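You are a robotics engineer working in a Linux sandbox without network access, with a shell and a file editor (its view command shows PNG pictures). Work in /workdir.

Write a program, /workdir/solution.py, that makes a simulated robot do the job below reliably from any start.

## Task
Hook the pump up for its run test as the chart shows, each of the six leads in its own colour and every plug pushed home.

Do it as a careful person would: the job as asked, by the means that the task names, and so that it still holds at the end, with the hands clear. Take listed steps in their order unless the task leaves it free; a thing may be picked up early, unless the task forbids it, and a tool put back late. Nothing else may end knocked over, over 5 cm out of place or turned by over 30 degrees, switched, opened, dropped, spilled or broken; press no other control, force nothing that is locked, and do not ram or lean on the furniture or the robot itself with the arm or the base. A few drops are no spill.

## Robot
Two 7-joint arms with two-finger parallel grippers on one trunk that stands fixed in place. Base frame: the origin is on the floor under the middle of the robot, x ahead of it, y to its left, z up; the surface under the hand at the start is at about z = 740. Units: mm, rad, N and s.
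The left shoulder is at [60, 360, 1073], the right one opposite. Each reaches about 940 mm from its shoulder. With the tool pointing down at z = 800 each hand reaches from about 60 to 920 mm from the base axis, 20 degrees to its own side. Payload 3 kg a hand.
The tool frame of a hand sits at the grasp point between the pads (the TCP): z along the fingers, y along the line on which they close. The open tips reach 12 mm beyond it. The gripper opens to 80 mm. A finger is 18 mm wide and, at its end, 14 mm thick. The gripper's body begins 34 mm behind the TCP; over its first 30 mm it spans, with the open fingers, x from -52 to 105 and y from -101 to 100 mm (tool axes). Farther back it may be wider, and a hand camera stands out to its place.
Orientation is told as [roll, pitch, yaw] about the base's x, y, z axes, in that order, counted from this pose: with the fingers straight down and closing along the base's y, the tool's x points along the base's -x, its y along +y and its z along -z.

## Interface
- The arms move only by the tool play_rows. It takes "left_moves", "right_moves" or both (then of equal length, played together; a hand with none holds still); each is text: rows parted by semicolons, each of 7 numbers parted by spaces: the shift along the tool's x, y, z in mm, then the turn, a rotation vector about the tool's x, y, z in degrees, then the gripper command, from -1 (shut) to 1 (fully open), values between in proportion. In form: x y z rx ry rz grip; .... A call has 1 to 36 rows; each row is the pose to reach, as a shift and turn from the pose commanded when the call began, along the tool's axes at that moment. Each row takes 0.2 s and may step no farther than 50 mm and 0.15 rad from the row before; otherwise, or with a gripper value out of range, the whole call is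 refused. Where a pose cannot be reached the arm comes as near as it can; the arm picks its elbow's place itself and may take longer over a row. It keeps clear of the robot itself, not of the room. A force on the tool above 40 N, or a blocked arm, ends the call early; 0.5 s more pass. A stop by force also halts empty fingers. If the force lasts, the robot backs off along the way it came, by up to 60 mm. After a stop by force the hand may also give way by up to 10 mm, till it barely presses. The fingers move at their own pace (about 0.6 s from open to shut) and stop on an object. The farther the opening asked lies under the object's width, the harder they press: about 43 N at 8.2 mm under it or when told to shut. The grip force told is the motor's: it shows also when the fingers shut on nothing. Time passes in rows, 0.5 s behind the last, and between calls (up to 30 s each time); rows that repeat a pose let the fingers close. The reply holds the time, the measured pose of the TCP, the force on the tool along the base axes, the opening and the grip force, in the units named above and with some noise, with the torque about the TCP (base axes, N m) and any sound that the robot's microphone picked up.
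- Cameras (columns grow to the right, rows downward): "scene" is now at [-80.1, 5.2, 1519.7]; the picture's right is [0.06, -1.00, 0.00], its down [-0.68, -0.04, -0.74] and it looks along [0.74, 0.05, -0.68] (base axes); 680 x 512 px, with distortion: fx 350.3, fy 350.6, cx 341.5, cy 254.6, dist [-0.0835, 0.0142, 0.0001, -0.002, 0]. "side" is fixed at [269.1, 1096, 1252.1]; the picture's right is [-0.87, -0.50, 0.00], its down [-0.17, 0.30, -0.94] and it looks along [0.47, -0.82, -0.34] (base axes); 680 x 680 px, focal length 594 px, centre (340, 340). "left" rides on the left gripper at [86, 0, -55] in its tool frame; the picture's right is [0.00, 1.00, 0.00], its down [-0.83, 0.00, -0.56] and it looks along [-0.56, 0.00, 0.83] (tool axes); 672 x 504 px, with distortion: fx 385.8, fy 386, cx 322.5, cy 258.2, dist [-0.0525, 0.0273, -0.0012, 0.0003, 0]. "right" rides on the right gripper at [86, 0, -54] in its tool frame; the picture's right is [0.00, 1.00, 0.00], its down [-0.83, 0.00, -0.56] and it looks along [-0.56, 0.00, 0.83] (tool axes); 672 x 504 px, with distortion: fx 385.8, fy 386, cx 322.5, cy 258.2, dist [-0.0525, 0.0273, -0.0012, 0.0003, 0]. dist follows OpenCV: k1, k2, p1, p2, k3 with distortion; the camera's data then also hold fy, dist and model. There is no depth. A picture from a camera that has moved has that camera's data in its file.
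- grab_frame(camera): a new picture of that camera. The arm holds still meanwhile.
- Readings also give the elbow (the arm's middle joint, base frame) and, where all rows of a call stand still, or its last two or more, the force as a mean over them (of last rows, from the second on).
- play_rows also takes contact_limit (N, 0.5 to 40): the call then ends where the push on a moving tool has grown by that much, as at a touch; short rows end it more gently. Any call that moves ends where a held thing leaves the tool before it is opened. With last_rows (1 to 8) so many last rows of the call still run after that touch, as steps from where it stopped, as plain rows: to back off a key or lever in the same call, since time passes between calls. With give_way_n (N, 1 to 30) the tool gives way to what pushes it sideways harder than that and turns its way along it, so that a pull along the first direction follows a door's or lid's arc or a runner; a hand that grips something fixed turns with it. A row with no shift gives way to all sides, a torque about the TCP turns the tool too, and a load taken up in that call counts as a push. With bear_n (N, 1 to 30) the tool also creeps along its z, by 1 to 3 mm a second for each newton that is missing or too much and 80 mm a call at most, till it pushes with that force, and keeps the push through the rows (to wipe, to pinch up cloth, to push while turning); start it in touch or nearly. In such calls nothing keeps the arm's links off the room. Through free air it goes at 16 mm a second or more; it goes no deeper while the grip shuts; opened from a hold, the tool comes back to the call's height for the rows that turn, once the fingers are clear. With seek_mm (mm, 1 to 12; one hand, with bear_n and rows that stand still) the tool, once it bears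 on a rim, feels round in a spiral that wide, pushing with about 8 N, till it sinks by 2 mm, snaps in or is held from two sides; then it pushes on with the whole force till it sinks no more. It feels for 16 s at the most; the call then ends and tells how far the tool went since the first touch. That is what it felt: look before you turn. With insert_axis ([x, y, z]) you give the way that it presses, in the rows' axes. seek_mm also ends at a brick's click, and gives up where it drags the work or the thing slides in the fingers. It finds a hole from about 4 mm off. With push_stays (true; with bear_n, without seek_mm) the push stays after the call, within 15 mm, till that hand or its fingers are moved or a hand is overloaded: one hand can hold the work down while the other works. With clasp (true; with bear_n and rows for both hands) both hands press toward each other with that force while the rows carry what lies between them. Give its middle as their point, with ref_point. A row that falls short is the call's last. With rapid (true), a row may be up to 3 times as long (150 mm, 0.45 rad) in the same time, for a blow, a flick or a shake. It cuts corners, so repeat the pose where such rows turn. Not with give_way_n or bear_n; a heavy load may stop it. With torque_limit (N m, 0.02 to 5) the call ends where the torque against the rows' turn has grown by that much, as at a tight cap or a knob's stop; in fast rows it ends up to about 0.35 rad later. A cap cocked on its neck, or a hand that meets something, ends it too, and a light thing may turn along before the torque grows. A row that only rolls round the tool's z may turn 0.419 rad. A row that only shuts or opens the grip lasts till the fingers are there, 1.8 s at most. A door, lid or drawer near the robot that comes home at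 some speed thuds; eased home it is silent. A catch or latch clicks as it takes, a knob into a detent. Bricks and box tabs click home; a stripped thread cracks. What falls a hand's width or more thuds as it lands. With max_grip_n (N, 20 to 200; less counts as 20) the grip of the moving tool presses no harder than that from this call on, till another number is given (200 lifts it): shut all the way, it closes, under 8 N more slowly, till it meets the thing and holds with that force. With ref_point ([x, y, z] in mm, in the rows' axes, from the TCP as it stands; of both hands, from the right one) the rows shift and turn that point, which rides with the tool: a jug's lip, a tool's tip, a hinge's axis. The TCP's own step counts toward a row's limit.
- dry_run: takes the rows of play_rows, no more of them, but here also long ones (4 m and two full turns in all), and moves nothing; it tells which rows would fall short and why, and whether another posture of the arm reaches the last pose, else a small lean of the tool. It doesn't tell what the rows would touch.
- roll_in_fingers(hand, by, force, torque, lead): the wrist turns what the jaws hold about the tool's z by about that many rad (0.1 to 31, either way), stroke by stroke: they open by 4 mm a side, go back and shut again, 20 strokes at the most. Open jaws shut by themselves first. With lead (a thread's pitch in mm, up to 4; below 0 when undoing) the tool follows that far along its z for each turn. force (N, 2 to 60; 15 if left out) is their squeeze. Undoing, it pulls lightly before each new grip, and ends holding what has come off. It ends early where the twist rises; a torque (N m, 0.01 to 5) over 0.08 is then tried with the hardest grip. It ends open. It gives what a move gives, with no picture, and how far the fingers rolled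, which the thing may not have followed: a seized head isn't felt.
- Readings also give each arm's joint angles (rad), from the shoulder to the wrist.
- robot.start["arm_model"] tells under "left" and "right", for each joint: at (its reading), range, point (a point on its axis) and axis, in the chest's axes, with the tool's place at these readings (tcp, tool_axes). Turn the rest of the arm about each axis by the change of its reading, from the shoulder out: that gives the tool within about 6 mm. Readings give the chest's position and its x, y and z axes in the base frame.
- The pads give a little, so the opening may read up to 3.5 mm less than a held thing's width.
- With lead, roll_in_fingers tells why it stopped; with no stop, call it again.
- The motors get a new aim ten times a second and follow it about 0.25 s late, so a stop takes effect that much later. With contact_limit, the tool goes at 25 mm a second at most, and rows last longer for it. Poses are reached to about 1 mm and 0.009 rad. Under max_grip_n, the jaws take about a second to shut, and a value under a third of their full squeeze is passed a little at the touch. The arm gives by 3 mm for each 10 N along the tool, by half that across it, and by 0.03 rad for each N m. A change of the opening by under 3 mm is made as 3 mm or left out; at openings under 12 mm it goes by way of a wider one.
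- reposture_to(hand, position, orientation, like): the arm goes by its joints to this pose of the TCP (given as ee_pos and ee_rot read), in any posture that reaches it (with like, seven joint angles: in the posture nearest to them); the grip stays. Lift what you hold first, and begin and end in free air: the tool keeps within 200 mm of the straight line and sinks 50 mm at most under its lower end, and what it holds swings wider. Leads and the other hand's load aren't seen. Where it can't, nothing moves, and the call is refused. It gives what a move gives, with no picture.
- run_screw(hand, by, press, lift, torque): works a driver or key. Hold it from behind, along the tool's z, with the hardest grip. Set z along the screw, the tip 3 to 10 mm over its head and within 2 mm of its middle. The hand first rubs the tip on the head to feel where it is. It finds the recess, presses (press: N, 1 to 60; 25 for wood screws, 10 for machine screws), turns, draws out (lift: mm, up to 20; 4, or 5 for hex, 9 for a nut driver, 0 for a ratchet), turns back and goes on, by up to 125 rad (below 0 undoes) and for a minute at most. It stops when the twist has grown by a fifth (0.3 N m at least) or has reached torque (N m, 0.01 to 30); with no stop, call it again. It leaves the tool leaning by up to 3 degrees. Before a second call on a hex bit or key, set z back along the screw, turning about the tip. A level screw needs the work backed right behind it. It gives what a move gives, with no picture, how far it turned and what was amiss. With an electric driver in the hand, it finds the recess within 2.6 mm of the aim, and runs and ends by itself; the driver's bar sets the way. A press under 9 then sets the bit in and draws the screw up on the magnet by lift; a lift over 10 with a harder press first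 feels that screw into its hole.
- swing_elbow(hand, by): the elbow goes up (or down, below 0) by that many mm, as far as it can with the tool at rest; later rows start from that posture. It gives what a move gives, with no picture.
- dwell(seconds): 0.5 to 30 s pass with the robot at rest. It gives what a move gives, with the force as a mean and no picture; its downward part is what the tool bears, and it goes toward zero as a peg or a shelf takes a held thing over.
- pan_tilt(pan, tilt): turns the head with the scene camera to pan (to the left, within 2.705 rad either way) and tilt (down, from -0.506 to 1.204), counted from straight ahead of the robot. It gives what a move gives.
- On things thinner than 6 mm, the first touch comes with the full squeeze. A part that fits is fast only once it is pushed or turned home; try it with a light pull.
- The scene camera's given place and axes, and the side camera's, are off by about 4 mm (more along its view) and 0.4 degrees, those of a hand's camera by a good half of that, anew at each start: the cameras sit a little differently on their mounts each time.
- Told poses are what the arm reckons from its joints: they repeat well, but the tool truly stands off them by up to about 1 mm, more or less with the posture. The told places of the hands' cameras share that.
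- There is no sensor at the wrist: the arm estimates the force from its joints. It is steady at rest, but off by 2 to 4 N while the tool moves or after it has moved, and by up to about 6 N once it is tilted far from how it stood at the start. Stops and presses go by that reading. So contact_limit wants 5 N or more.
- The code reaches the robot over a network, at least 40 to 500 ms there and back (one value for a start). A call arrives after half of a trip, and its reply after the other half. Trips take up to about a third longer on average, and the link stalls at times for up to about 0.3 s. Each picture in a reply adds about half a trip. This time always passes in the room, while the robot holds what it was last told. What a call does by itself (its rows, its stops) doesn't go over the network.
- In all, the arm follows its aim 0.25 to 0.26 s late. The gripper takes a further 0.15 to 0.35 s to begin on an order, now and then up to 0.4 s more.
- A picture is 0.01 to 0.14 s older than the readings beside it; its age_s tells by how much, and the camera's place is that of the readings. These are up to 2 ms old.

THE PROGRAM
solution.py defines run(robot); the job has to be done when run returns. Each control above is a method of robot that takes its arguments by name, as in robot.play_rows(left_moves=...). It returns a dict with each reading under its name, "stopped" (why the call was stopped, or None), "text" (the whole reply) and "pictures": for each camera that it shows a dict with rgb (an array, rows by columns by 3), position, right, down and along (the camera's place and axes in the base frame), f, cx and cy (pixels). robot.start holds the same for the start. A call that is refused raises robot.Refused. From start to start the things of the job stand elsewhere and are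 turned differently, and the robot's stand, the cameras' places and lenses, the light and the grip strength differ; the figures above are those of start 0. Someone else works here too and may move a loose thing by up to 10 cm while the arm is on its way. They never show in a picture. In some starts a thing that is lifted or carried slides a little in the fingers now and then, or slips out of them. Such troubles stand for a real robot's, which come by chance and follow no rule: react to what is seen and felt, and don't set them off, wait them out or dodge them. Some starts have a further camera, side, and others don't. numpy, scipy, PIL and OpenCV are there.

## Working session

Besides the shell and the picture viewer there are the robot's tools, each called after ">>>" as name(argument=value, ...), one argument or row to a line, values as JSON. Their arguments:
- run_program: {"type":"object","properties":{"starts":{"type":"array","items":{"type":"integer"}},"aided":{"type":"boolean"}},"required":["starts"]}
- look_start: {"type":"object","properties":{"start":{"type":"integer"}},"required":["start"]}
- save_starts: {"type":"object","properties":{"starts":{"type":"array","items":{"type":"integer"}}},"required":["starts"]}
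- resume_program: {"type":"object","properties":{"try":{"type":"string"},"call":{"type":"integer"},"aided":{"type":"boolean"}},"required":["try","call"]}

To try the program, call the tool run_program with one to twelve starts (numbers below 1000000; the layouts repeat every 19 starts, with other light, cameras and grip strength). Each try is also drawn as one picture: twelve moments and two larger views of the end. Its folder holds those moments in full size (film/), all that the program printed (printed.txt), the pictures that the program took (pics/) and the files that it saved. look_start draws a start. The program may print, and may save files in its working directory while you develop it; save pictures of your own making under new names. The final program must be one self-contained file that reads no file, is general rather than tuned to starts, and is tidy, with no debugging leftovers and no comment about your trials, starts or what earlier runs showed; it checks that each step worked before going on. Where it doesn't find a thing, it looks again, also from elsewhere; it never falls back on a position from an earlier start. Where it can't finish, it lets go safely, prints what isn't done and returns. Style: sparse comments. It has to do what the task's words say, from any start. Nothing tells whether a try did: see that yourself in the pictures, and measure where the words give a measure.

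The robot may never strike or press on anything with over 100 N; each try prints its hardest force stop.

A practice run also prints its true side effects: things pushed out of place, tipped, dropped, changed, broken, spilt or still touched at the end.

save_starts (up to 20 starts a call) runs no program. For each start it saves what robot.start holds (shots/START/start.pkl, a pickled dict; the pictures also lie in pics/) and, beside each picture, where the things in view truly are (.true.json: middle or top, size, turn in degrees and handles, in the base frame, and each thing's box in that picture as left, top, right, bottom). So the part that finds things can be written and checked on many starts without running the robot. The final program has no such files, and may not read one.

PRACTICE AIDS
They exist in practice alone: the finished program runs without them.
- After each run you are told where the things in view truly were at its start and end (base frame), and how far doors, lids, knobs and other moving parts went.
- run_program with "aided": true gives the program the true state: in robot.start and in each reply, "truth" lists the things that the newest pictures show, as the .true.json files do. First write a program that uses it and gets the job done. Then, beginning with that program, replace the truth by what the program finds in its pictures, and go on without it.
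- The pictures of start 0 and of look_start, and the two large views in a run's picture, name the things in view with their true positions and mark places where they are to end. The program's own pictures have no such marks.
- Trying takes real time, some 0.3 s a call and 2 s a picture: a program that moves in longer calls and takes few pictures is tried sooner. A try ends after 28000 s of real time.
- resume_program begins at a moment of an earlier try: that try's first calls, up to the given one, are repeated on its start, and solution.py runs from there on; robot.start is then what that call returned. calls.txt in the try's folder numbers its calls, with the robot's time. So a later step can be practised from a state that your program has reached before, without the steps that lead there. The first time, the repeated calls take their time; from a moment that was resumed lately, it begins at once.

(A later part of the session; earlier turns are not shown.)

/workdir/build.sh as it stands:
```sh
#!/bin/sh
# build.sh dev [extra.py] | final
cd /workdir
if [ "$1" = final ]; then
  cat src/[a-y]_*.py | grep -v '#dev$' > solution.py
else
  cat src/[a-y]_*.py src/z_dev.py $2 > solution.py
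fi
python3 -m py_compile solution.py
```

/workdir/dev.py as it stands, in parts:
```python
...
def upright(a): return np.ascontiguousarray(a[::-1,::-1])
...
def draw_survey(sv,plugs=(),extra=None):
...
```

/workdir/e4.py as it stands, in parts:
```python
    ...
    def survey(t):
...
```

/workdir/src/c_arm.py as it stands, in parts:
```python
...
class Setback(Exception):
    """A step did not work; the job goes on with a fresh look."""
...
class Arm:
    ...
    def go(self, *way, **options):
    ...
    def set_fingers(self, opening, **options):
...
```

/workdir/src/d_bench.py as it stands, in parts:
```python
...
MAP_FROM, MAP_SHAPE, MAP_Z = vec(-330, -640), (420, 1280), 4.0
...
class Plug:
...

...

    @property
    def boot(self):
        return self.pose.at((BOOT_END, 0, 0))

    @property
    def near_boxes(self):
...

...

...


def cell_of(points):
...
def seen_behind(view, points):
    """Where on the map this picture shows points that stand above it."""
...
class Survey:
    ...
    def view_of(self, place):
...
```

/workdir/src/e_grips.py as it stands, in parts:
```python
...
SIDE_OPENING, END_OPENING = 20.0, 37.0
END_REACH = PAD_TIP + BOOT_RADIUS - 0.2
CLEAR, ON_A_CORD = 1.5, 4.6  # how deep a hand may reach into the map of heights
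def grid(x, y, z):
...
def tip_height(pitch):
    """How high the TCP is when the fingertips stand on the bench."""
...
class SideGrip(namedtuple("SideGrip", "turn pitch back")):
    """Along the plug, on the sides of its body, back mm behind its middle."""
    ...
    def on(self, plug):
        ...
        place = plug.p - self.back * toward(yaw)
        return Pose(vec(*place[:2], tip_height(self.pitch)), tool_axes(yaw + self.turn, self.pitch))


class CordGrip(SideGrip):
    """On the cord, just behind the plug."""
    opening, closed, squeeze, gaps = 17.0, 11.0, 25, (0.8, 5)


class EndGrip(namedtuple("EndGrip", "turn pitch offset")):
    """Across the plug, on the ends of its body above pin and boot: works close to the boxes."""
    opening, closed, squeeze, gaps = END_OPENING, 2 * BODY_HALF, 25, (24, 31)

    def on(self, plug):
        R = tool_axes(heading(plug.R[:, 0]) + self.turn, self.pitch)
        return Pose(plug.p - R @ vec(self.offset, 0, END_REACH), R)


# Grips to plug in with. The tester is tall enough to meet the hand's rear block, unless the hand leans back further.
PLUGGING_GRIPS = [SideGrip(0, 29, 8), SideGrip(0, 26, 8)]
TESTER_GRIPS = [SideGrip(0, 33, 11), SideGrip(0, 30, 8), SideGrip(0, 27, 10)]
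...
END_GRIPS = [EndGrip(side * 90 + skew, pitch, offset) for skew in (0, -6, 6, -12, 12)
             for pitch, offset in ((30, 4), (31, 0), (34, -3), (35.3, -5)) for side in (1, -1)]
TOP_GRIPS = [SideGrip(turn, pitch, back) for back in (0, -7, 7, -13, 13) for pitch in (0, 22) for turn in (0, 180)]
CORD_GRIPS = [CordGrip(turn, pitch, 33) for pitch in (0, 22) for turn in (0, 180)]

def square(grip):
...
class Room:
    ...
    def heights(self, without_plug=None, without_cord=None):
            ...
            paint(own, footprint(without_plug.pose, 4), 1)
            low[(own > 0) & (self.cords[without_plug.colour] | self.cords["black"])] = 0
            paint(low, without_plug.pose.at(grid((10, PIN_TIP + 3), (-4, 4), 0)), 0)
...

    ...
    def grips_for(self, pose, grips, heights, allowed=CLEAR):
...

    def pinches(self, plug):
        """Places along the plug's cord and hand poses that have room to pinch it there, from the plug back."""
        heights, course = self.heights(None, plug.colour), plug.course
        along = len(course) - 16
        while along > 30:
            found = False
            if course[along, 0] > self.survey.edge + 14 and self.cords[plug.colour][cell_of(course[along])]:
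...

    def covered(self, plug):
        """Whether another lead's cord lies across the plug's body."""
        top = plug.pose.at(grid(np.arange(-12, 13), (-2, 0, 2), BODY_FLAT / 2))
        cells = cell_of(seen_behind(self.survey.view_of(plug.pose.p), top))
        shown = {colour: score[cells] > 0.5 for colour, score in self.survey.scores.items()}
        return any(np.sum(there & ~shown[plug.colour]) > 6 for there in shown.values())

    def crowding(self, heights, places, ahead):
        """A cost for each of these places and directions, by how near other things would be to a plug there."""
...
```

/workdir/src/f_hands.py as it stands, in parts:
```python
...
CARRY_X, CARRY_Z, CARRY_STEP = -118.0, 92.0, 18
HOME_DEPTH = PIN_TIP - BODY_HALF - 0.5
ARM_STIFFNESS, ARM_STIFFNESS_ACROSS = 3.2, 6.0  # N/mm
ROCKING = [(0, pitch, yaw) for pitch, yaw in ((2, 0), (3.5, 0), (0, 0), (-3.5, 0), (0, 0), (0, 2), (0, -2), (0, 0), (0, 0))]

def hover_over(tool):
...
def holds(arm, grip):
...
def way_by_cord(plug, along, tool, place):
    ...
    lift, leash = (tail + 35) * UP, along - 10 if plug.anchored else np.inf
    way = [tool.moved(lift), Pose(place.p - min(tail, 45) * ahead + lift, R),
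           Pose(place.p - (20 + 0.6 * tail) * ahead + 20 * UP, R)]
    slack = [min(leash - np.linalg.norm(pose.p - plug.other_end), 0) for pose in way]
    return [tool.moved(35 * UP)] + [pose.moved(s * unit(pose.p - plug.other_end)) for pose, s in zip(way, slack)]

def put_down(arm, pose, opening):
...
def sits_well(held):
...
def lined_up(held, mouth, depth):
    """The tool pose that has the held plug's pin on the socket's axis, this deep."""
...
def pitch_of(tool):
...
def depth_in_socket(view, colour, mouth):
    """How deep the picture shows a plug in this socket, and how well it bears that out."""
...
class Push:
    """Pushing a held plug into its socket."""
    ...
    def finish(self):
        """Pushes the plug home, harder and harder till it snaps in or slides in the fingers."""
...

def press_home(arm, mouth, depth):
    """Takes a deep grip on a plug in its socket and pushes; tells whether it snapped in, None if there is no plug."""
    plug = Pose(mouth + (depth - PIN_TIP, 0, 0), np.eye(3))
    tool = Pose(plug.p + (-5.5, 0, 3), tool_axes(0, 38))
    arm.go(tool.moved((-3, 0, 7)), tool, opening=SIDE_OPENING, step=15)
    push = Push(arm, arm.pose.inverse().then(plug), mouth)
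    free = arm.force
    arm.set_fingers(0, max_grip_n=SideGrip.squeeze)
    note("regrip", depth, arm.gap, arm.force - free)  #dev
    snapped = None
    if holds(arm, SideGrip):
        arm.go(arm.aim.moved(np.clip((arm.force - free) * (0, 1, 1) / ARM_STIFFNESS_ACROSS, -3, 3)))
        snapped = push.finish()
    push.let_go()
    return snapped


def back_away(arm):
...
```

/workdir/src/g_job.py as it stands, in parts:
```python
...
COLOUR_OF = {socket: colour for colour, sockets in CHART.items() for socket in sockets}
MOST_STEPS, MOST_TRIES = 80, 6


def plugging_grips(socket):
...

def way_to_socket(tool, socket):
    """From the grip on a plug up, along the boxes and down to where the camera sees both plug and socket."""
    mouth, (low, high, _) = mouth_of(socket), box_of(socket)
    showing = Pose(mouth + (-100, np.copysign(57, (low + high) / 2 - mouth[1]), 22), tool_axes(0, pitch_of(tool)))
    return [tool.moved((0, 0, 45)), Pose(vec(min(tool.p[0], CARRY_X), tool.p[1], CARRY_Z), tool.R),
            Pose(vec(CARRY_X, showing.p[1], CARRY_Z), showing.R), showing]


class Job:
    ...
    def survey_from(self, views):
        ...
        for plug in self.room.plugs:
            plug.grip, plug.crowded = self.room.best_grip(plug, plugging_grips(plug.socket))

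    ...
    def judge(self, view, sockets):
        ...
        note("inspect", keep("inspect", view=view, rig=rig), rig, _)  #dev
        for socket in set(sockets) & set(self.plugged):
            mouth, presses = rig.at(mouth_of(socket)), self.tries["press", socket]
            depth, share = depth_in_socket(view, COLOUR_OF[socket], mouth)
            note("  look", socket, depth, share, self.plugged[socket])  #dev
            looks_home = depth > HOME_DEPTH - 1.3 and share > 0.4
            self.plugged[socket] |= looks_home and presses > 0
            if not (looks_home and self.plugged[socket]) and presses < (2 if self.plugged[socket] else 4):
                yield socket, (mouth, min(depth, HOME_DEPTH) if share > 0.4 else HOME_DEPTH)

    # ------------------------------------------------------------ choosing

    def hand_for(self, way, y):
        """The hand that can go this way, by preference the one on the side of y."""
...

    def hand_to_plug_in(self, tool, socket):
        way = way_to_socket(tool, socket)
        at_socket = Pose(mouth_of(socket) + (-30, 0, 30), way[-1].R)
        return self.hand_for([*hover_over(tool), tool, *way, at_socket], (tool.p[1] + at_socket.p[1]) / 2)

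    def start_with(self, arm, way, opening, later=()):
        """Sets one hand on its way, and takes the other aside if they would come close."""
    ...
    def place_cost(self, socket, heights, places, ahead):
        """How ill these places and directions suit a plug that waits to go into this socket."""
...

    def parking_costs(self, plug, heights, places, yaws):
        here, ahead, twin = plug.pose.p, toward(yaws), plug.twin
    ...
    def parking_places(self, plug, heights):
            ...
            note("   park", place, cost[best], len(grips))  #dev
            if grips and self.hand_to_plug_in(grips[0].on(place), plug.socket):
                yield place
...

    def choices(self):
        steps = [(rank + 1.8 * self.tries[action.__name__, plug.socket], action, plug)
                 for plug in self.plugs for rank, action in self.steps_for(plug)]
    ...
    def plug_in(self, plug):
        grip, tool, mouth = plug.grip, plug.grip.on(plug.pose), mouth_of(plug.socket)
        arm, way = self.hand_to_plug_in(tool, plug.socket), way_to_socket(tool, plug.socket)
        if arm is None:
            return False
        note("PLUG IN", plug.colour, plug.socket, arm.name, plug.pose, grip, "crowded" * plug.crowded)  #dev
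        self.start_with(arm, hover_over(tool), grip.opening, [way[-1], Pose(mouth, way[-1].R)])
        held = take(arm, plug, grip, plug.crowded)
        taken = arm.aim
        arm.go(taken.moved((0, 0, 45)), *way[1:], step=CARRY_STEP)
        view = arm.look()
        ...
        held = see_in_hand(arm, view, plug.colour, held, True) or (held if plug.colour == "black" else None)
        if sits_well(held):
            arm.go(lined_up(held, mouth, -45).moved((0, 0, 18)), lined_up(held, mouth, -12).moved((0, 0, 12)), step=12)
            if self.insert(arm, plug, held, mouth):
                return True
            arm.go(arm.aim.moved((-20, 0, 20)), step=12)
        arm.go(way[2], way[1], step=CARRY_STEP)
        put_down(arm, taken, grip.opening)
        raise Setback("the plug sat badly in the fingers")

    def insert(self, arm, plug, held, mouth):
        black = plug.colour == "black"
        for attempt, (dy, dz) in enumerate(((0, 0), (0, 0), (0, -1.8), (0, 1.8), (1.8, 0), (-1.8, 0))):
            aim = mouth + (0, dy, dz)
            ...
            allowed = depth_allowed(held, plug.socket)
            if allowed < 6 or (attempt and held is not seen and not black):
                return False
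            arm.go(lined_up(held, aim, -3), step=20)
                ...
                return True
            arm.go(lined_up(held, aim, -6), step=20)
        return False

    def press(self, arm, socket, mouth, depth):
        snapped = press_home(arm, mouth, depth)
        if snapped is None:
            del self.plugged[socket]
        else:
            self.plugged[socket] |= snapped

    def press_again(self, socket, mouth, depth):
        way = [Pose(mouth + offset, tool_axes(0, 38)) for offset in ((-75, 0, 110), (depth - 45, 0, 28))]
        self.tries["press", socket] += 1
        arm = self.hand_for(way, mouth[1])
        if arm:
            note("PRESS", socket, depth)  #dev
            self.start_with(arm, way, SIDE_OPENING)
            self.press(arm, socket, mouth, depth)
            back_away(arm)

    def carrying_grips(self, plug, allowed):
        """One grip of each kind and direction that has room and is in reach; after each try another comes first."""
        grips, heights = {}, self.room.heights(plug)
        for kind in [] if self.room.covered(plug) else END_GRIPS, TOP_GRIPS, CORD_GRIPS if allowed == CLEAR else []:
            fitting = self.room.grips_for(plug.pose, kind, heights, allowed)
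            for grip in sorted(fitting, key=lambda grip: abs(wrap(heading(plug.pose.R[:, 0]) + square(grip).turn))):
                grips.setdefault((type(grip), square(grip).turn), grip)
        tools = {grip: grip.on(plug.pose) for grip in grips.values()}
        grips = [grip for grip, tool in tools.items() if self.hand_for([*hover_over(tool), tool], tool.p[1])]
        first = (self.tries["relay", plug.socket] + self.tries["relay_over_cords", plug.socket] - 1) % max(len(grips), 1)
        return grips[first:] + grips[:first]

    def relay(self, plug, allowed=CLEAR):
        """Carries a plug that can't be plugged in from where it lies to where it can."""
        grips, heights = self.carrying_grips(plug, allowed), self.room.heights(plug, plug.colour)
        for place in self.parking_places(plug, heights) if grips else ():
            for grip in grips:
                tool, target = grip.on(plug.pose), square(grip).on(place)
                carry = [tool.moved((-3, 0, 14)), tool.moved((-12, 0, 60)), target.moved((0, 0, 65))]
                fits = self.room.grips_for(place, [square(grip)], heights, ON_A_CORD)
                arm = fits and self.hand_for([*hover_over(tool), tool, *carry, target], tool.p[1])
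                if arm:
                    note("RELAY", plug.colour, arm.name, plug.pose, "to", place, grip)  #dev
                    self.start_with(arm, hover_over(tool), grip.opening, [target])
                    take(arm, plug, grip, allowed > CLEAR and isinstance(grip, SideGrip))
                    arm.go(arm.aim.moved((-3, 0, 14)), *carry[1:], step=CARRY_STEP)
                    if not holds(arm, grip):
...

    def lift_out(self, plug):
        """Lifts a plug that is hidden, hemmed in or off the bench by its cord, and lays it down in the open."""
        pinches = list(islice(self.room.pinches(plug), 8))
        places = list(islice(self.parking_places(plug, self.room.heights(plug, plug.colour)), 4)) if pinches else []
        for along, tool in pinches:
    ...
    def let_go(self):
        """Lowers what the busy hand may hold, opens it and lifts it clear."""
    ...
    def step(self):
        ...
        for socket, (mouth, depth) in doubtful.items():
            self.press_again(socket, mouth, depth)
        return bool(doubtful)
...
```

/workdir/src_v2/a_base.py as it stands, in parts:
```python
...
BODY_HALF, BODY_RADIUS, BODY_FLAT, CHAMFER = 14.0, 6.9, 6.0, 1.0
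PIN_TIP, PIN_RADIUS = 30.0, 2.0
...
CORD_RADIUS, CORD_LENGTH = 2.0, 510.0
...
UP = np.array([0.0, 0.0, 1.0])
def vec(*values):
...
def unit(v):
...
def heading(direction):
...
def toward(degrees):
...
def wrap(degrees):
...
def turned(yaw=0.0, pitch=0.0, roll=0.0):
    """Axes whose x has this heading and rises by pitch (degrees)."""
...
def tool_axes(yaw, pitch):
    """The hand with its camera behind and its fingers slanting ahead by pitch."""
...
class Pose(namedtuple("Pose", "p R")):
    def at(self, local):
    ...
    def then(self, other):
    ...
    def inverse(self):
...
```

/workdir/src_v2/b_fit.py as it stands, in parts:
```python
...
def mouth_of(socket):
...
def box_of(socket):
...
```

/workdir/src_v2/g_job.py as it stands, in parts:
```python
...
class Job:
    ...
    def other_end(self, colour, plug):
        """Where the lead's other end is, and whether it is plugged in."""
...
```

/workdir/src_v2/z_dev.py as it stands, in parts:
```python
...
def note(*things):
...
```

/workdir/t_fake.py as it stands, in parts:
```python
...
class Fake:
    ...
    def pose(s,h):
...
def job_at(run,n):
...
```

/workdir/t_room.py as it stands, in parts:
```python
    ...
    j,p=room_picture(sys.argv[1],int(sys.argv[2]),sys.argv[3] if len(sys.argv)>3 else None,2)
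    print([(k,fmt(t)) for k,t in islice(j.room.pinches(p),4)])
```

View /workdir/v/a.png

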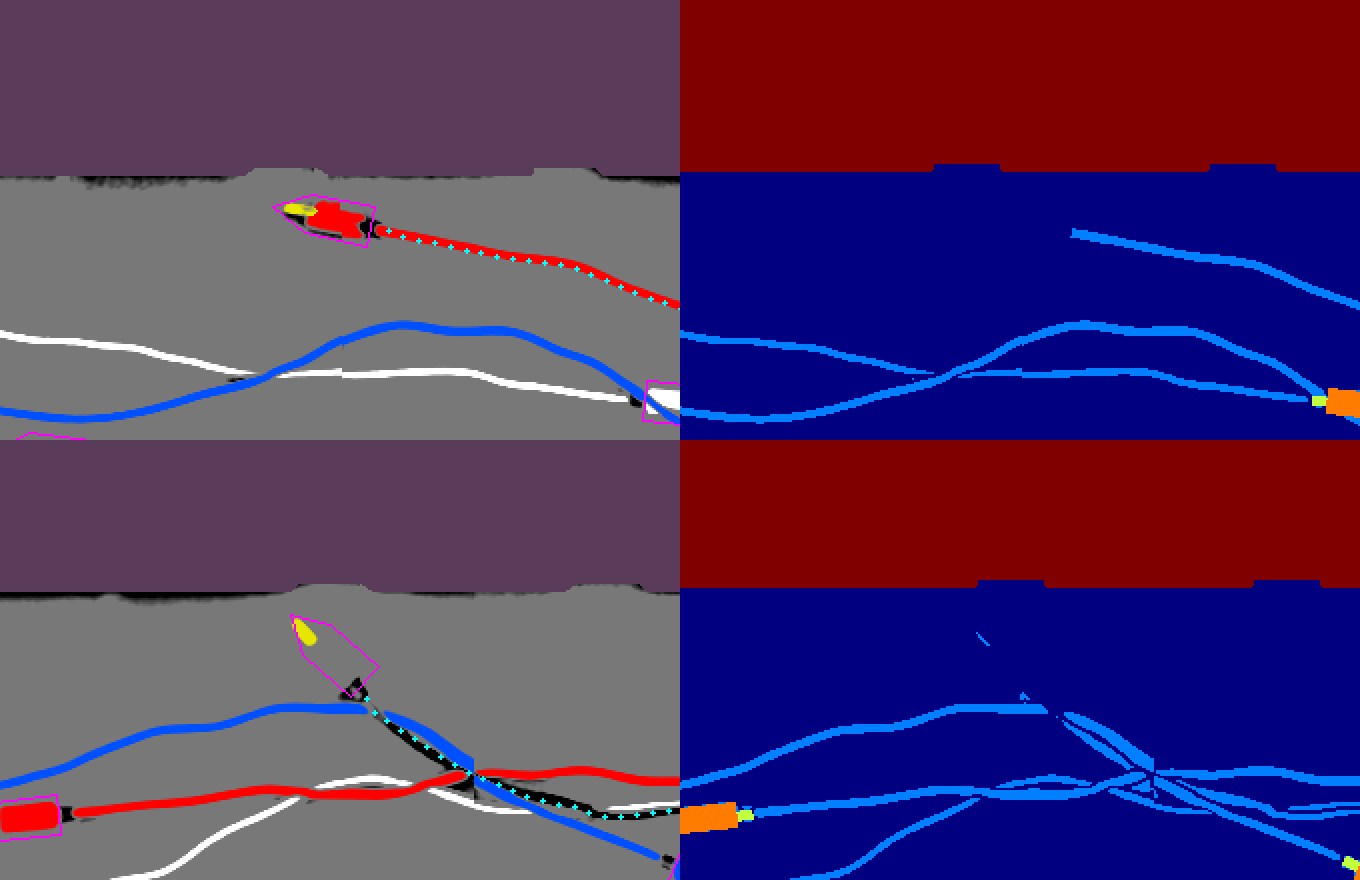

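```bash
cd /workdir && cp -r src src_v3 && python3 - <<'E'
import re
def sub(f,a,b,n=1):
    s=open(f).read(); assert s.count(a)>=1,(f,a); assert n!=1 or s.count(a)==1,(f,a,s.count(a)); open(f,'w').write(s.replace(a,b))
D,E_,F,G='src/d_bench.py','src/e_grips.py','src/f_hands.py','src/g_job.py'
# plug
sub(D,'''    @property
    def wedged(self):
        return self.near_boxes and self.pose.p[0] > -12 and abs(self.pose.p[1]) < 330

''','')
# grips
sub(E_,'''        return Pose(vec(*place[:2], tip_height(self.pitch)), tool_axes(yaw + self.turn, self.pitch))

''','''        return Pose(vec(*place[:2], tip_height(self.pitch)), tool_axes(yaw + self.turn, self.pitch))

    def shifts_up(self, plug):
        """The way that draws the plug back from under whatever may lie on its nose, and lifts it."""
        back = -(PIN_TIP - 6 + self.back) * toward(heading(plug.R[:, 0]))
        back[0] = min(back[0], max(-130 - plug.p[0], 0))
        return [share * back + height * UP for share, height in ((0.2, 8), (0.6, 11), (1, 14), (1, 55))]


class SkewGrip(SideGrip):
    """Askew on the sides of its body: the closing fingers turn the plug into line."""
    opening = 31.0

''')
sub(E_,'''        return Pose(plug.p - R @ vec(self.offset, 0, END_REACH), R)
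''','''        return Pose(plug.p - R @ vec(self.offset, 0, END_REACH), R)

    def shifts_up(self, plug):
        return [vec(-3, 0, 14), vec(-12, 0, 60)]
''')
sub(E_,'''CORD_GRIPS =''','''SKEW_GRIPS = [SkewGrip(side * skew, 31, back) for skew in (10, 18, 25, 31) for back in (3, 9) for side in (1, -1)]
CORD_GRIPS =''')
sub(E_,'''        top = plug.pose.at(grid(np.arange(-12, 13), (-2, 0, 2), BODY_FLAT / 2))
        cells = cell_of(seen_behind(self.survey.view_of(plug.pose.p), top))
        shown = {colour: score[cells] > 0.5 for colour, score in self.survey.scores.items()}
        return any(np.sum(there & ~shown[plug.colour]) > 6 for there in shown.values())
''','''        view, scores = self.survey.view_of(plug.pose.p), self.survey.scores
        on_top, beside = (cell_of(seen_behind(view, plug.pose.at(grid(np.arange(-reach, reach + 1), y, BODY_FLAT / 2))))
                          for reach, y in ((12, (-2, 0, 2)), (26, (-11, -9, 9, 11))))
        bare = scores[plug.colour][on_top] > 0.5
        return any(np.sum((score[on_top] > 0.5) & ~bare) > 6 and np.sum(score[beside] > 0.5) > 6 for score in scores.values())
''')
sub(E_,'''    def pinches(self, plug):
        """Places along the plug's cord and hand poses that have room to pinch it there, from the plug back."""
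        heights, course = self.heights(None, plug.colour), plug.course
        along = len(course) - 16
        while along > 30:
''','''    def pinches(self, plug, within):
        """Places along the plug's cord and hand poses that have room to pinch it there, from the plug back."""
        heights, course = self.heights(None, plug.colour), plug.course
        along = len(course) - 16
        while along > max(len(course) - within, 30):
''')
# hands
sub(F,'''    way = [tool.moved(lift), Pose(place.p - min(tail, 45) * ahead + lift, R),
           Pose(place.p - (20 + 0.6 * tail) * ahead + 20 * UP, R)]
''','''    clear = Pose(vec(plug.course[-1, 0] - 28, plug.course[-1, 1], tool.p[2]), tool.R) if plug.hanging else tool
    way = [clear.moved(40 * UP), clear.moved(lift), Pose(place.p - min(tail, 45) * ahead + lift, R),
           Pose(place.p - (20 + 0.6 * tail) * ahead + 20 * UP, R)]
''')
sub(F,"[tool.moved(35 * UP)] +","[tool.moved(25 * UP)] +")
sub(F,'''def press_home(arm, mouth, depth):
    """Takes a deep grip on a plug in its socket and pushes; tells whether it snapped in, None if there is no plug."""
    plug = Pose(mouth + (depth - PIN_TIP, 0, 0), np.eye(3))
    tool = Pose(plug.p + (-5.5, 0, 3), tool_axes(0, 38))
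    arm.go(tool.moved((-3, 0, 7)), tool, opening=SIDE_OPENING, step=15)
    push = Push(arm, arm.pose.inverse().then(plug), mouth)
    free = arm.force
    arm.set_fingers(0, max_grip_n=SideGrip.squeeze)
    note("regrip", depth, arm.gap, arm.force - free)  #dev
    snapped = None
    if holds(arm, SideGrip):
        arm.go(arm.aim.moved(np.clip((arm.force - free) * (0, 1, 1) / ARM_STIFFNESS_ACROSS, -3, 3)))
        snapped = push.finish()
    push.let_go()
    return snapped
''','''def grip_in_socket(arm, mouth, depth):
    """Takes a deep grip on a plug in its socket, ready for a push; None if there is no plug."""
    plug = Pose(mouth + (depth - PIN_TIP, 0, 0), np.eye(3))
    tool = Pose(plug.p + (-5.5, 0, 3), tool_axes(0, 38))
    arm.go(tool.moved((-3, 0, 7)), tool, opening=SIDE_OPENING, step=15)
    push, free = Push(arm, arm.pose.inverse().then(plug), mouth), arm.force
    arm.set_fingers(0, max_grip_n=SideGrip.squeeze)
    note("regrip", depth, arm.gap, arm.force - free)  #dev
    if not holds(arm, SideGrip):
        push.let_go()
        return None
    arm.go(arm.aim.moved(np.clip((arm.force - free) * (0, 1, 1) / ARM_STIFFNESS_ACROSS, -3, 3)))
    return push


def pull_and_shed(arm):
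    """Draws the gripped plug out and tips it, so that a cord that was caught on its pin slides off."""
    arm.go(arm.aim.moved((-24, 0, 0)), step=2)
    drawn = arm.aim.moved((-40, 0, 8))
    arm.go(drawn, Pose(drawn.p, tool_axes(0, -5)), Pose(drawn.p + (-15, 0, 45), tool_axes(0, -5)),
           drawn.moved((-15, 0, 45)), step=12)
''')
# job
sub(G,'''def way_to_socket(tool, socket):
    """From the grip on a plug up, along the boxes and down to where the camera sees both plug and socket."""
    mouth, (low, high, _) = mouth_of(socket), box_of(socket)
    showing = Pose(mouth + (-100, np.copysign(57, (low + high) / 2 - mouth[1]), 22), tool_axes(0, pitch_of(tool)))
    return [tool.moved((0, 0, 45)), Pose(vec(min(tool.p[0], CARRY_X), tool.p[1], CARRY_Z), tool.R),
            Pose(vec(CARRY_X, showing.p[1], CARRY_Z), showing.R), showing]
''','''def way_up(grip, plug, tool):
    return [tool.moved(shift) for shift in grip.shifts_up(plug)]


def way_to_socket(lifted, socket):
    """From over a plug's place along the boxes and down to where the camera sees both plug and socket."""
    mouth, (low, high, _) = mouth_of(socket), box_of(socket)
    showing = Pose(mouth + (-100, np.copysign(57, (low + high) / 2 - mouth[1]), 22), tool_axes(0, pitch_of(lifted)))
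    return [Pose(vec(min(lifted.p[0], CARRY_X), lifted.p[1], CARRY_Z), lifted.R),
            Pose(vec(CARRY_X, showing.p[1], CARRY_Z), showing.R), showing]
''')
sub(G,'''    def hand_to_plug_in(self, tool, socket):
        way = way_to_socket(tool, socket)
        at_socket = Pose(mouth_of(socket) + (-30, 0, 30), way[-1].R)
        return self.hand_for([*hover_over(tool), tool, *way, at_socket], (tool.p[1] + at_socket.p[1]) / 2)
''','''    def hand_to_plug_in(self, grip, pose, socket):
        tool = grip.on(pose)
        up = way_up(grip, pose, tool)
        way = way_to_socket(up[-1], socket)
        at_socket = Pose(mouth_of(socket) + (-30, 0, 30), way[-1].R)
        return self.hand_for([*hover_over(tool), tool, *up, *way, at_socket], (tool.p[1] + at_socket.p[1]) / 2)
''')
s=open(G).read()
a=s.index('    def parking_costs'); b=s.index('    def choices')
s=s[:a]+'''    def parking_costs(self, plug, heights, places, yaws, tug):
        here, ahead, twin = plug.pose.p, toward(yaws), plug.twin
        moved, turn = np.linalg.norm(places - here, axis=1), np.abs(wrap(yaws - heading(plug.pose.R[:, 0])))
        span, reach = np.linalg.norm((places - plug.other_end)[:, :2], axis=1), CORD_LENGTH + 15 - 45 * plug.anchored
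        cost = (self.place_cost(plug.socket, heights, places, ahead) + 0.002 * moved + 0.008 * turn
                + 3 * ((moved < 40) & (turn < 30)) + 1.5 * (np.sum(ahead * (places - plug.other_end), 1) < 0)
                + 0.01 * np.maximum(min(np.linalg.norm(here - plug.other_end), reach - 30) - span, 0)
                + self.room.overlaying(plug, places, ahead))
        drag = np.maximum(span - reach, 0)
        if tug:
            return cost + 0.1 * np.abs(drag - TUG)
        if not (twin and twin.near_boxes):
            return cost + (1 if plug.anchored else 0.05) * drag
        spots, away = places[:len(places) // 2], np.sign(twin.pose.p[1] - here[1])
        apart = np.linalg.norm(places[:, None] - spots, axis=2) * (away * (spots[:, 1] - places[:, 1:2]) > 0)
        later = self.place_cost(twin.socket, heights, spots, toward(np.full(len(spots), 84 * away)))
        return cost + 0.008 * drag + np.min(later + 0.01 * np.maximum(510 - apart, 0) + 9 * (apart > CORD_LENGTH + 35), 1)

    def parking_places(self, plug, heights, tug=False):
        """Poses in which the plug would lie ready to be plugged in, best first."""
        spots = grid(np.arange(self.edge + 28, CARRY_X + 3, 6), np.arange(-564, 565, 12), BODY_FLAT)
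        places, yaws = np.vstack([spots, spots]), np.repeat((84, -84), len(spots))
        cost = self.parking_costs(plug, heights, places, yaws, tug)
        for _ in range(12):
            best = np.argmin(cost)
            place = Pose(places[best], turned(yaws[best]))
            grips = self.room.grips_for(place, plugging_grips(plug.socket), heights, ON_A_CORD)
            note("   park", place, cost[best], len(grips))  #dev
            if grips and (tug or self.hand_to_plug_in(grips[0], place, plug.socket)):
                yield place
            cost[(np.linalg.norm(places - place.p, axis=1) < 30) & (yaws == yaws[best])] = np.inf

    def steps_for(self, plug):
        """What could be done with this plug, each with its rank: the lowest goes first."""
        if not plug.seen:
            rank = 0 if plug.hanging else 9.5 if plug.anchored else 14
            return [(rank, self.lift_out), (rank + 3, self.tug), (rank + 5, self.haul_out)]
        twin, burden = plug.twin, self.room.survey.burden(plug)
        rank = 10 - 3 * plug.exposure - 1.5 * (plug.colour == "black") + 0.7 * burden - 0.4 * plug.anchored
        moving = 2 + plug.pose.p[0] / 100 + 0.4 * burden if plug.near_boxes else rank + 2.6
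        steps = [(moving, self.relay), (moving + 3, self.relay_over_cords), (moving + 3.5, self.lift_out),
                 (moving + (1 if plug.near_boxes else 4), self.tug), (moving + 12, self.haul_out)]
        if plug.grip:
            if twin:
                drag = np.linalg.norm(mouth_of(plug.socket) - (70, 0, 0) - plug.other_end) - 420
                rank += max(drag, 0) / 100 + (not twin.seen)
                rank -= max(3 * (twin.exposure - plug.exposure) - 0.3, 0) * (twin.grip is not None)
            steps.append((rank + 0.6 * plug.crowded, self.plug_in))
        return steps

'''+s[b:]
open(G,'w').write(s)
sub(G,"rank + 1.8 * self.tries","rank + 2.1 * self.tries")
sub(G,"MOST_STEPS, MOST_TRIES = 80, 6\n","MOST_STEPS, MOST_TRIES = 80, 6\nTUG = 90  # mm that a plug is dragged by its lead's other end\n")
sub(G,'''        grip, tool, mouth = plug.grip, plug.grip.on(plug.pose), mouth_of(plug.socket)
        arm, way = self.hand_to_plug_in(tool, plug.socket), way_to_socket(tool, plug.socket)
        if arm is None:
            return False
''','''        grip, tool, mouth = plug.grip, plug.grip.on(plug.pose), mouth_of(plug.socket)
        arm = self.hand_to_plug_in(grip, plug.pose, plug.socket)
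        if arm is None:
            return False
        way = way_to_socket(way_up(grip, plug.pose, tool)[-1], plug.socket)
''')
sub(G,"arm.go(taken.moved((0, 0, 45)), *way[1:], step=CARRY_STEP)","arm.go(*way_up(grip, plug.pose, taken), *way, step=CARRY_STEP)")
sub(G,'''        if sits_well(held):
            arm.go(lined_up(held, mouth, -45).moved((0, 0, 18)), lined_up(held, mouth, -12).moved((0, 0, 12)), step=12)
            if self.insert(arm, plug, held, mouth):
                return True
            arm.go(arm.aim.moved((-20, 0, 20)), step=12)
        arm.go(way[2], way[1], step=CARRY_STEP)
        put_down(arm, taken, grip.opening)
        raise Setback("the plug sat badly in the fingers")

    def insert(self, arm, plug, held, mouth):
        black = plug.colour == "black"
''','''        if sits_well(held) and self.insert(arm, plug.socket, held, mouth):
            return True
        arm.go(way[1], way[0], step=CARRY_STEP)
        put_down(arm, taken, grip.opening)
        raise Setback("the plug sat badly in the fingers")

    def insert(self, arm, socket, held, mouth):
        """Puts the held plug into its socket and lets go, or else backs off with it; tells which."""
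        colour = COLOUR_OF[socket]
        black = colour == "black"
        arm.go(lined_up(held, mouth, -45).moved((0, 0, 18)), lined_up(held, mouth, -12).moved((0, 0, 12)), step=12)
''')
s=open(G).read()
a=s.index('    def insert(self'); b=s.index('    def carrying_grips')
body=s[a:b].replace('plug.socket','socket').replace('plug.colour','colour')
body=body.replace('''(attempt and held is not seen and not black):
                return False''','''(attempt and held is not seen and not black):
                break''').replace('''            arm.go(lined_up(held, aim, -6), step=20)
        return False''','''            arm.go(lined_up(held, aim, -6), step=20)
        arm.go(arm.aim.moved((-20, 0, 20)), step=12)
        return False''')
body=body[:body.index('    def press(self')]+'''    def press(self, arm, socket, mouth, depth):
        push = grip_in_socket(arm, mouth, depth)
        if push is None:
            del self.plugged[socket]
            return
        self.plugged[socket] |= push.finish()
        push.let_go()

    def replug(self, arm, socket, mouth, depth):
        """For a plug that stands proud though it was pressed: a cord may be caught behind its shoulder."""
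        push = grip_in_socket(arm, mouth, depth)
        del self.plugged[socket]
        if push:
            pull_and_shed(arm)
            if not self.insert(arm, socket, push.held, mouth):
                raise Setback("the plug didn't go back in")

    def mend(self, socket, mouth, depth):
        way = [Pose(mouth + offset, tool_axes(0, 38)) for offset in ((-75, 0, 110), (depth - 45, 0, 28))]
        self.tries["mend", socket] += 1
        arm = self.hand_for(way, mouth[1])
        if arm:
            note("PRESS", socket, depth, self.tries["mend", socket])  #dev
            self.start_with(arm, way, SIDE_OPENING)
            if self.tries["mend", socket] % 2 == 0 and depth < PROUD:
                self.replug(arm, socket, mouth, depth)
            else:
                self.press(arm, socket, mouth, depth)
                back_away(arm)

'''
s=s[:a]+body+s[b:]
open(G,'w').write(s)
sub(G,"self.press_again(socket, mouth, depth)","self.mend(socket, mouth, depth)")
s=open(G).read()
a=s.index('        for socket in set(sockets) & set(self.plugged):'); b=s.index('    # ------------------------------------------------------------ choosing')
s=s[:a]+'''        for socket in set(sockets) & set(self.plugged):
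            colour, mouth, mendings = COLOUR_OF[socket], rig.at(mouth_of(socket)), self.tries["mend", socket]
            depth, share = depth_in_socket(view, colour, mouth)
            note("  look", socket, depth, share, self.plugged[socket])  #dev
            shows = share > (0.33 if colour == "black" else 0.4)
            if shows:
                self.plugged[socket] = depth > PROUD and (self.plugged[socket] or mendings > 0)
            if not (shows and self.plugged[socket]) and mendings < (1 if self.plugged[socket] else 5):
                yield socket, (mouth, min(depth, HOME_DEPTH) if shows else HOME_DEPTH)

'''+s[b:]
open(G,'w').write(s)
sub(F,"HOME_DEPTH = PIN_TIP - BODY_HALF - 0.5\n","HOME_DEPTH = PIN_TIP - BODY_HALF - 0.5\nPROUD = HOME_DEPTH - 1.4\n")
sub(G,'''        for kind in [] if self.room.covered(plug) else END_GRIPS, TOP_GRIPS, CORD_GRIPS if allowed == CLEAR else []:
''','''        bare = not self.room.covered(plug)
        for kind in TOP_GRIPS, SKEW_GRIPS * bare, END_GRIPS * bare, CORD_GRIPS * (allowed == CLEAR):
''')
sub(G,'''    def relay(self, plug, allowed=CLEAR):''','''    def relay(self, plug, allowed=CLEAR, tug=False):''')
sub(G,'''        for place in self.parking_places(plug, heights) if grips else ():
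            for grip in grips:
                tool, target = grip.on(plug.pose), square(grip).on(place)
                carry = [tool.moved((-3, 0, 14)), tool.moved((-12, 0, 60)), target.moved((0, 0, 65))]
                fits = self.room.grips_for(place, [square(grip)], heights, ON_A_CORD)
                arm = fits and self.hand_for([*hover_over(tool), tool, *carry, target], tool.p[1])
''','''        for place in self.parking_places(plug, heights, tug) if grips else ():
            for grip in grips:
                tool, target = grip.on(plug.pose), square(grip).on(place)
                carry = [*way_up(grip, plug.pose, tool), target.moved((0, 0, 65))]
                fits = self.room.grips_for(place, [square(grip)], heights, ON_A_CORD)
                arm = fits and self.hand_for([*hover_over(tool), tool, *carry, target], tool.p[1])
''')
sub(G,"arm.go(arm.aim.moved((-3, 0, 14)), *carry[1:], step=CARRY_STEP)","arm.go(*way_up(grip, plug.pose, arm.aim), carry[-1], step=CARRY_STEP)")
sub(G,'''note("RELAY", plug.colour,''','''note("RELAY", "tug" * tug, plug.colour,''')
sub(G,'''    def lift_out(self, plug):
        """Lifts a plug that is hidden, hemmed in or off the bench by its cord, and lays it down in the open."""
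        pinches = list(islice(self.room.pinches(plug), 8))
''','''    def tug(self, plug):
        """Drags a plug that no grip fits out of its place by the other end of its lead."""
        return bool(plug.twin and plug.twin.seen and not plug.hanging) and self.relay(plug.twin, tug=True)

    def haul_out(self, plug):
        return self.lift_out(plug, CORD_LENGTH)

    def lift_out(self, plug, within=110):
        """Lifts a plug that is hidden, hemmed in or off the bench by its cord, and lays it down in the open."""
        pinches = list(islice(self.room.pinches(plug, within), 8))
''')
sub(G,"self.hand_to_plug_in(grips[0].on(place), plug.socket)","X") if False else None
sub(E_,'''    def crowding(self''','''    def overlaying(self, plug, places, ahead):
        """A cost for each of these places and directions, by how near its cord would run to other leads' plugs."""
        bend = places - 110 * ahead
        trail = np.concatenate([np.linspace(places - 25 * ahead, bend, 10), np.linspace(bend, plug.other_end, 36)[:24]])
        cost = np.zeros(len(places))
        for neighbour in self.plugs:
            if neighbour.colour != plug.colour:
                nearest = np.linalg.norm((trail - neighbour.pose.p)[..., :2], axis=2).min(0)
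                cost += 0.03 * np.maximum(32 - nearest, 0) + 0.08 * np.maximum(18 - nearest, 0)
        return cost

    def crowding(self''')
E
./build.sh dev && sed -i 's/j.room.pinches(p)/j.room.pinches(p,510)/' t_room.py && for a in "016_start18 2" "016_start18 8" "016_start11 12" "016_start4 2" "016_start4 6"; do echo == $a; python3 t_fake.py $a 3 2>&1 | cut -c1-230; done
```

```text
== 016_start18 2
survey 0.9191713333129883
choices 0.0017313957214355469
1.3 relay blue [-74.0, -281.0, 6.0][-95.2, -0.0] pump U2
    RELAY  blue right [-74.0, -281.0, 6.0][-95.2, -0.0] to [-154.0, -276.0, 6.0][-84.0, -0.0] EndGrip(turn=90, pitch=30, offset=4)
    -> began 0.7s dry 3
1.3 relay red [-66.0, -364.0, 6.0][-95.6, 0.0] pump U1
    RELAY  red right [-66.0, -364.0, 6.0][-95.6, 0.0] to [-118.0, -360.0, 6.0][-84.0, -0.0] SideGrip(turn=180, pitch=0, back=0)
    -> began 0.5s dry 8
1.8 relay blue [-19.0, 267.0, 6.0][83.7, -0.0] tester N
    RELAY  blue right [-19.0, 267.0, 6.0][83.7, -0.0] to [-118.0, 264.0, 6.0][84.0, -0.0] EndGrip(turn=-90, pitch=31, offset=0)
    -> began 0.5s dry 3
== 016_start18 8
survey 0.8336770534515381
choices 0.001528024673461914
1.7 relay red [-26.0, 42.0, 6.0][78.4, 0.0] tester L
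    RELAY  red right [-26.0, 42.0, 6.0][78.4, 0.0] to [-160.0, -300.0, 6.0][84.0, -0.0] EndGrip(turn=-90, pitch=30, offset=4)
    -> began 0.2s dry 3
2.7 tug red [-26.0, 42.0, 6.0][78.4, 0.0] tester L
    RELAY tug red right [-117.0, -494.0, 6.0][-78.5, 0.0] to [-184.0, -516.0, 6.0][-84.0, -0.0] SideGrip(turn=0, pitch=0, back=0)
    -> began 0.3s dry 8
4.7 relay_over_cords red [-26.0, 42.0, 6.0][78.4, 0.0] tester L
    RELAY  red right [-26.0, 42.0, 6.0][78.4, 0.0] to [-160.0, -300.0, 6.0][84.0, -0.0] EndGrip(turn=-90, pitch=30, offset=4)
    -> began 0.2s dry 3
== 016_start11 12
survey 0.8352959156036377
choices 0.0015010833740234375
2.0 relay black [-38.0, 64.0, 6.0][48.0, -0.0] tester COM
    RELAY  black left [-38.0, 64.0, 6.0][48.0, -0.0] to [-149.0, -12.0, 6.0][84.0, -0.0] SkewGrip(turn=-25, pitch=31, back=3)
    -> began 0.2s dry 4
3.0 tug black [-38.0, 64.0, 6.0][48.0, -0.0] tester COM
    RELAY tug black right [-91.0, -456.0, 6.0][-94.3, 0.0] to [-119.0, -528.0, 6.0][-84.0, -0.0] CordGrip(turn=0, pitch=0, back=33)
    -> began 0.3s dry 8
5.0 relay_over_cords black [-38.0, 64.0, 6.0][48.0, -0.0] tester COM
    RELAY  black left [-38.0, 64.0, 6.0][48.0, -0.0] to [-149.0, -12.0, 6.0][84.0, -0.0] EndGrip(turn=-78, pitch=35.3, offset=-5)
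    -> began 0.3s dry 4
== 016_start4 2
survey 0.941596269607544
choices 0.0013887882232666016
0.0 lift_out yellow [-249.0, -9.0, 4.0][118.5, -0.0] tester AUX
    LIFT yellow right pinch [-228.0, -48.0, 12.0][-63.4, -0.0] 358 of 379 + 129.00 to [-120.0, 84.0, 6.0][84.0, -0.0] via [-265.0, -30.0, 52.0][-63.4, -0.0] [-265.0, -30.0, 219.0][-63.4, -0.0] [-125.0, 39.0, 213.0][-96.0, -0.0] [-
    -> began 0.3s dry 5
1.5 relay white [-51.0, -108.0, 6.0][-98.7, -0.0] pump Z1
    RELAY  white right [-51.0, -108.0, 6.0][-98.7, -0.0] to [-168.0, -96.0, 6.0][-84.0, -0.0] EndGrip(turn=90, pitch=30, offset=4)
    -> began 0.2s dry 3
1.5 relay blue [-54.0, 373.0, 6.0][88.7, -0.0] tester N
    RELAY  blue left [-54.0, 373.0, 6.0][88.7, -0.0] to [-120.0, 372.0, 6.0][84.0, -0.0] SideGrip(turn=0, pitch=0, back=0)
    -> began 0.7s dry 6
== 016_start4 6
survey 0.9546201229095459
choices 0.0015153884887695312
1.4 relay blue [-61.0, -176.0, 6.0][-86.3, 0.0] pump U2
    RELAY  blue right [-61.0, -176.0, 6.0][-86.3, 0.0] to [-120.0, -108.0, 6.0][-84.0, -0.0] EndGrip(turn=90, pitch=30, offset=4)
    -> began 0.5s dry 3
1.4 relay blue [-55.0, 373.0, 6.0][88.8, -0.0] tester N
    RELAY  blue left [-55.0, 373.0, 6.0][88.8, -0.0] to [-120.0, 360.0, 6.0][84.0, -0.0] SideGrip(turn=0, pitch=0, back=0)
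    -> began 0.7s dry 6
1.5 relay red [-48.0, 158.0, 6.0][94.9, 0.0] tester L
    RELAY  red left [-48.0, 158.0, 6.0][94.9, 0.0] to [-120.0, 84.0, 6.0][84.0, -0.0] EndGrip(turn=-90, pitch=30, offset=4)
    -> began 0.4s dry 3
```

```bash
cd /workdir && cat > ed.py <<'E'
def sub(f,a,b,n=1):
    s=open(f).read(); assert s.count(a)>=1,(f,a); assert n!=1 or s.count(a)==1,(f,a,s.count(a)); open(f,'w').write(s.replace(a,b))
def between(f,start,end,new):
    s=open(f).read(); a=s.index(start); b=s.index(end,a); open(f,'w').write(s[:a]+new+s[b:])
A,B,C,D,E,F,G=('src/'+n+'.py' for n in 'a_base b_fit c_arm d_bench e_grips f_hands g_job'.split())
E
python3 - <<'X'
from ed import *
between(G,'        cost = (self.place_cost(plug.socket, heights, places, ahead) + 0.002','        spots, away =','''        drag = np.maximum(span - reach, 0)
        slack = np.maximum(min(np.linalg.norm(here - plug.other_end), reach - 30) - span, 0)
        cost = (self.place_cost(plug.socket, heights, places, ahead) + self.room.overlaying(plug, places, ahead)
                + 0.002 * moved + 0.008 * turn + 3 * ((moved < 40) & (turn < 30))
                + 1.5 * (np.sum(ahead * (places - plug.other_end), 1) < 0) + 0.008 * slack + (slack / 130) ** 2)
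        if tug:
            return cost + 0.1 * np.abs(drag - TUG)
        if not (twin and twin.seen):
            return cost + (1 if plug.anchored else 0.05) * drag
        if not twin.near_boxes:
            pull = unit(places - plug.other_end)
            dragged = self.place_cost(twin.socket, heights, twin.pose.p + drag[:, None] * pull, -pull)
            return cost + 0.012 * drag + 0.6 * dragged
''')
X
./build.sh dev; for a in "016_start18 8" "016_start11 12" "016_start0 6" "016_start0 8" "016_start0 10" "016_start4 10" "016_start4 12"; do echo == $a; python3 t_fake.py $a 1 2>&1 | grep -E "RELAY|LIFT|PLUG|rror" | cut -c1-230; done
```

```text
== 016_start18 8
    RELAY  red right [-26.0, 42.0, 6.0][78.4, 0.0] to [-184.0, 156.0, 6.0][84.0, -0.0] EndGrip(turn=-90, pitch=30, offset=4)
== 016_start11 12
    RELAY  black left [-38.0, 64.0, 6.0][48.0, -0.0] to [-191.0, 168.0, 6.0][84.0, -0.0] SkewGrip(turn=-25, pitch=31, back=3)
== 016_start0 6
    RELAY  red left [-36.0, 169.0, 6.0][74.8, -0.0] to [-132.0, 480.0, 6.0][84.0, -0.0] EndGrip(turn=-90, pitch=30, offset=4)
== 016_start0 8
    RELAY  white left [-36.0, 394.0, 6.0][82.3, -0.0] to [-210.0, 468.0, 6.0][84.0, -0.0] SideGrip(turn=0, pitch=0, back=0)
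== 016_start0 10
    RELAY  blue right [-17.0, -184.0, 6.0][-75.5, 0.0] to [-192.0, -396.0, 6.0][-84.0, -0.0] EndGrip(turn=90, pitch=34, offset=-3)
== 016_start4 10
    RELAY  red left [-48.0, 158.0, 6.0][95.0, 0.0] to [-174.0, 144.0, 6.0][84.0, -0.0] EndGrip(turn=-90, pitch=30, offset=4)
== 016_start4 12
    RELAY  red right [-16.0, -375.0, 6.0][-77.7, -0.0] to [-210.0, -492.0, 6.0][-84.0, -0.0] SideGrip(turn=0, pitch=0, back=0)
```

```bash
cd /workdir && cat > t_park.py <<'E'
from t_fake import *
run,n,socket=sys.argv[1],int(sys.argv[2]),sys.argv[3]
j=job_at(run,n); p=[p for p in j.plugs if p.socket==socket][0]
h=j.room.heights(p,p.colour)
spots=grid(np.arange(j.edge+28,CARRY_X+3,6),np.arange(-564,565,12),BODY_FLAT); yaws=np.full(len(spots),84*np.sign(p.pose.p[1]-p.other_end[1])); ahead=toward(yaws)
tot=j.parking_costs(p,h,np.vstack([spots,spots]),np.append(yaws,yaws),False)[:len(spots)]
parts={'total':tot-tot.min(),'crowd':j.room.crowding(h,spots,ahead),'overlay':j.room.overlaying(p,spots,ahead),'place':j.place_cost(p.socket,h,spots,ahead)-j.room.crowding(h,spots,ahead)}
ims=[draw_survey(j.room.survey,j.room.plugs)[70:350]]
for k,c in parts.items():
    im=np.zeros((*MAP_SHAPE,3),np.uint8)
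    col=cv2.applyColorMap(np.clip(c*255/6,0,255).astype(np.uint8)[:,None],cv2.COLORMAP_JET)[:,0]
    for s,q in zip(spots,col):
        a,b=cell_of(s); im[a-3:a+3,b-6:b+6]=q
    im=upright(im)[200:320].copy(); cv2.putText(im,k,(0,15),0,.5,(255,255,255)); ims.append(im)
cv2.imwrite('v/a.png',np.vstack(ims))
E
python3 t_park.py 016_start0 6 "tester L"
```

```text
(no output)
```

View /workdir/v/a.png

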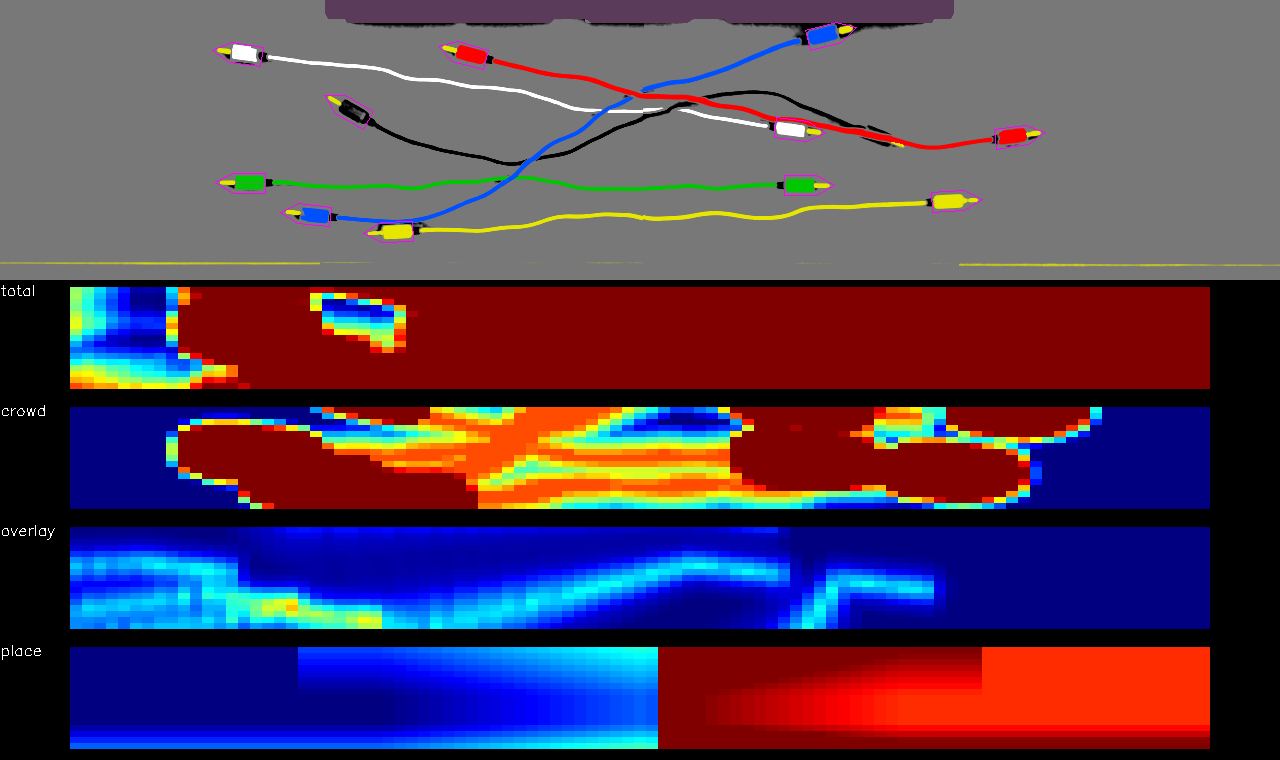

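```bash
cd /workdir && python3 - <<'X'
from ed import *
sub(G,"return cost + 0.012 * drag + 0.6 * dragged","return cost + 0.025 * drag + 0.5 * dragged")
X
./build.sh dev
```

```text
(no output)
```

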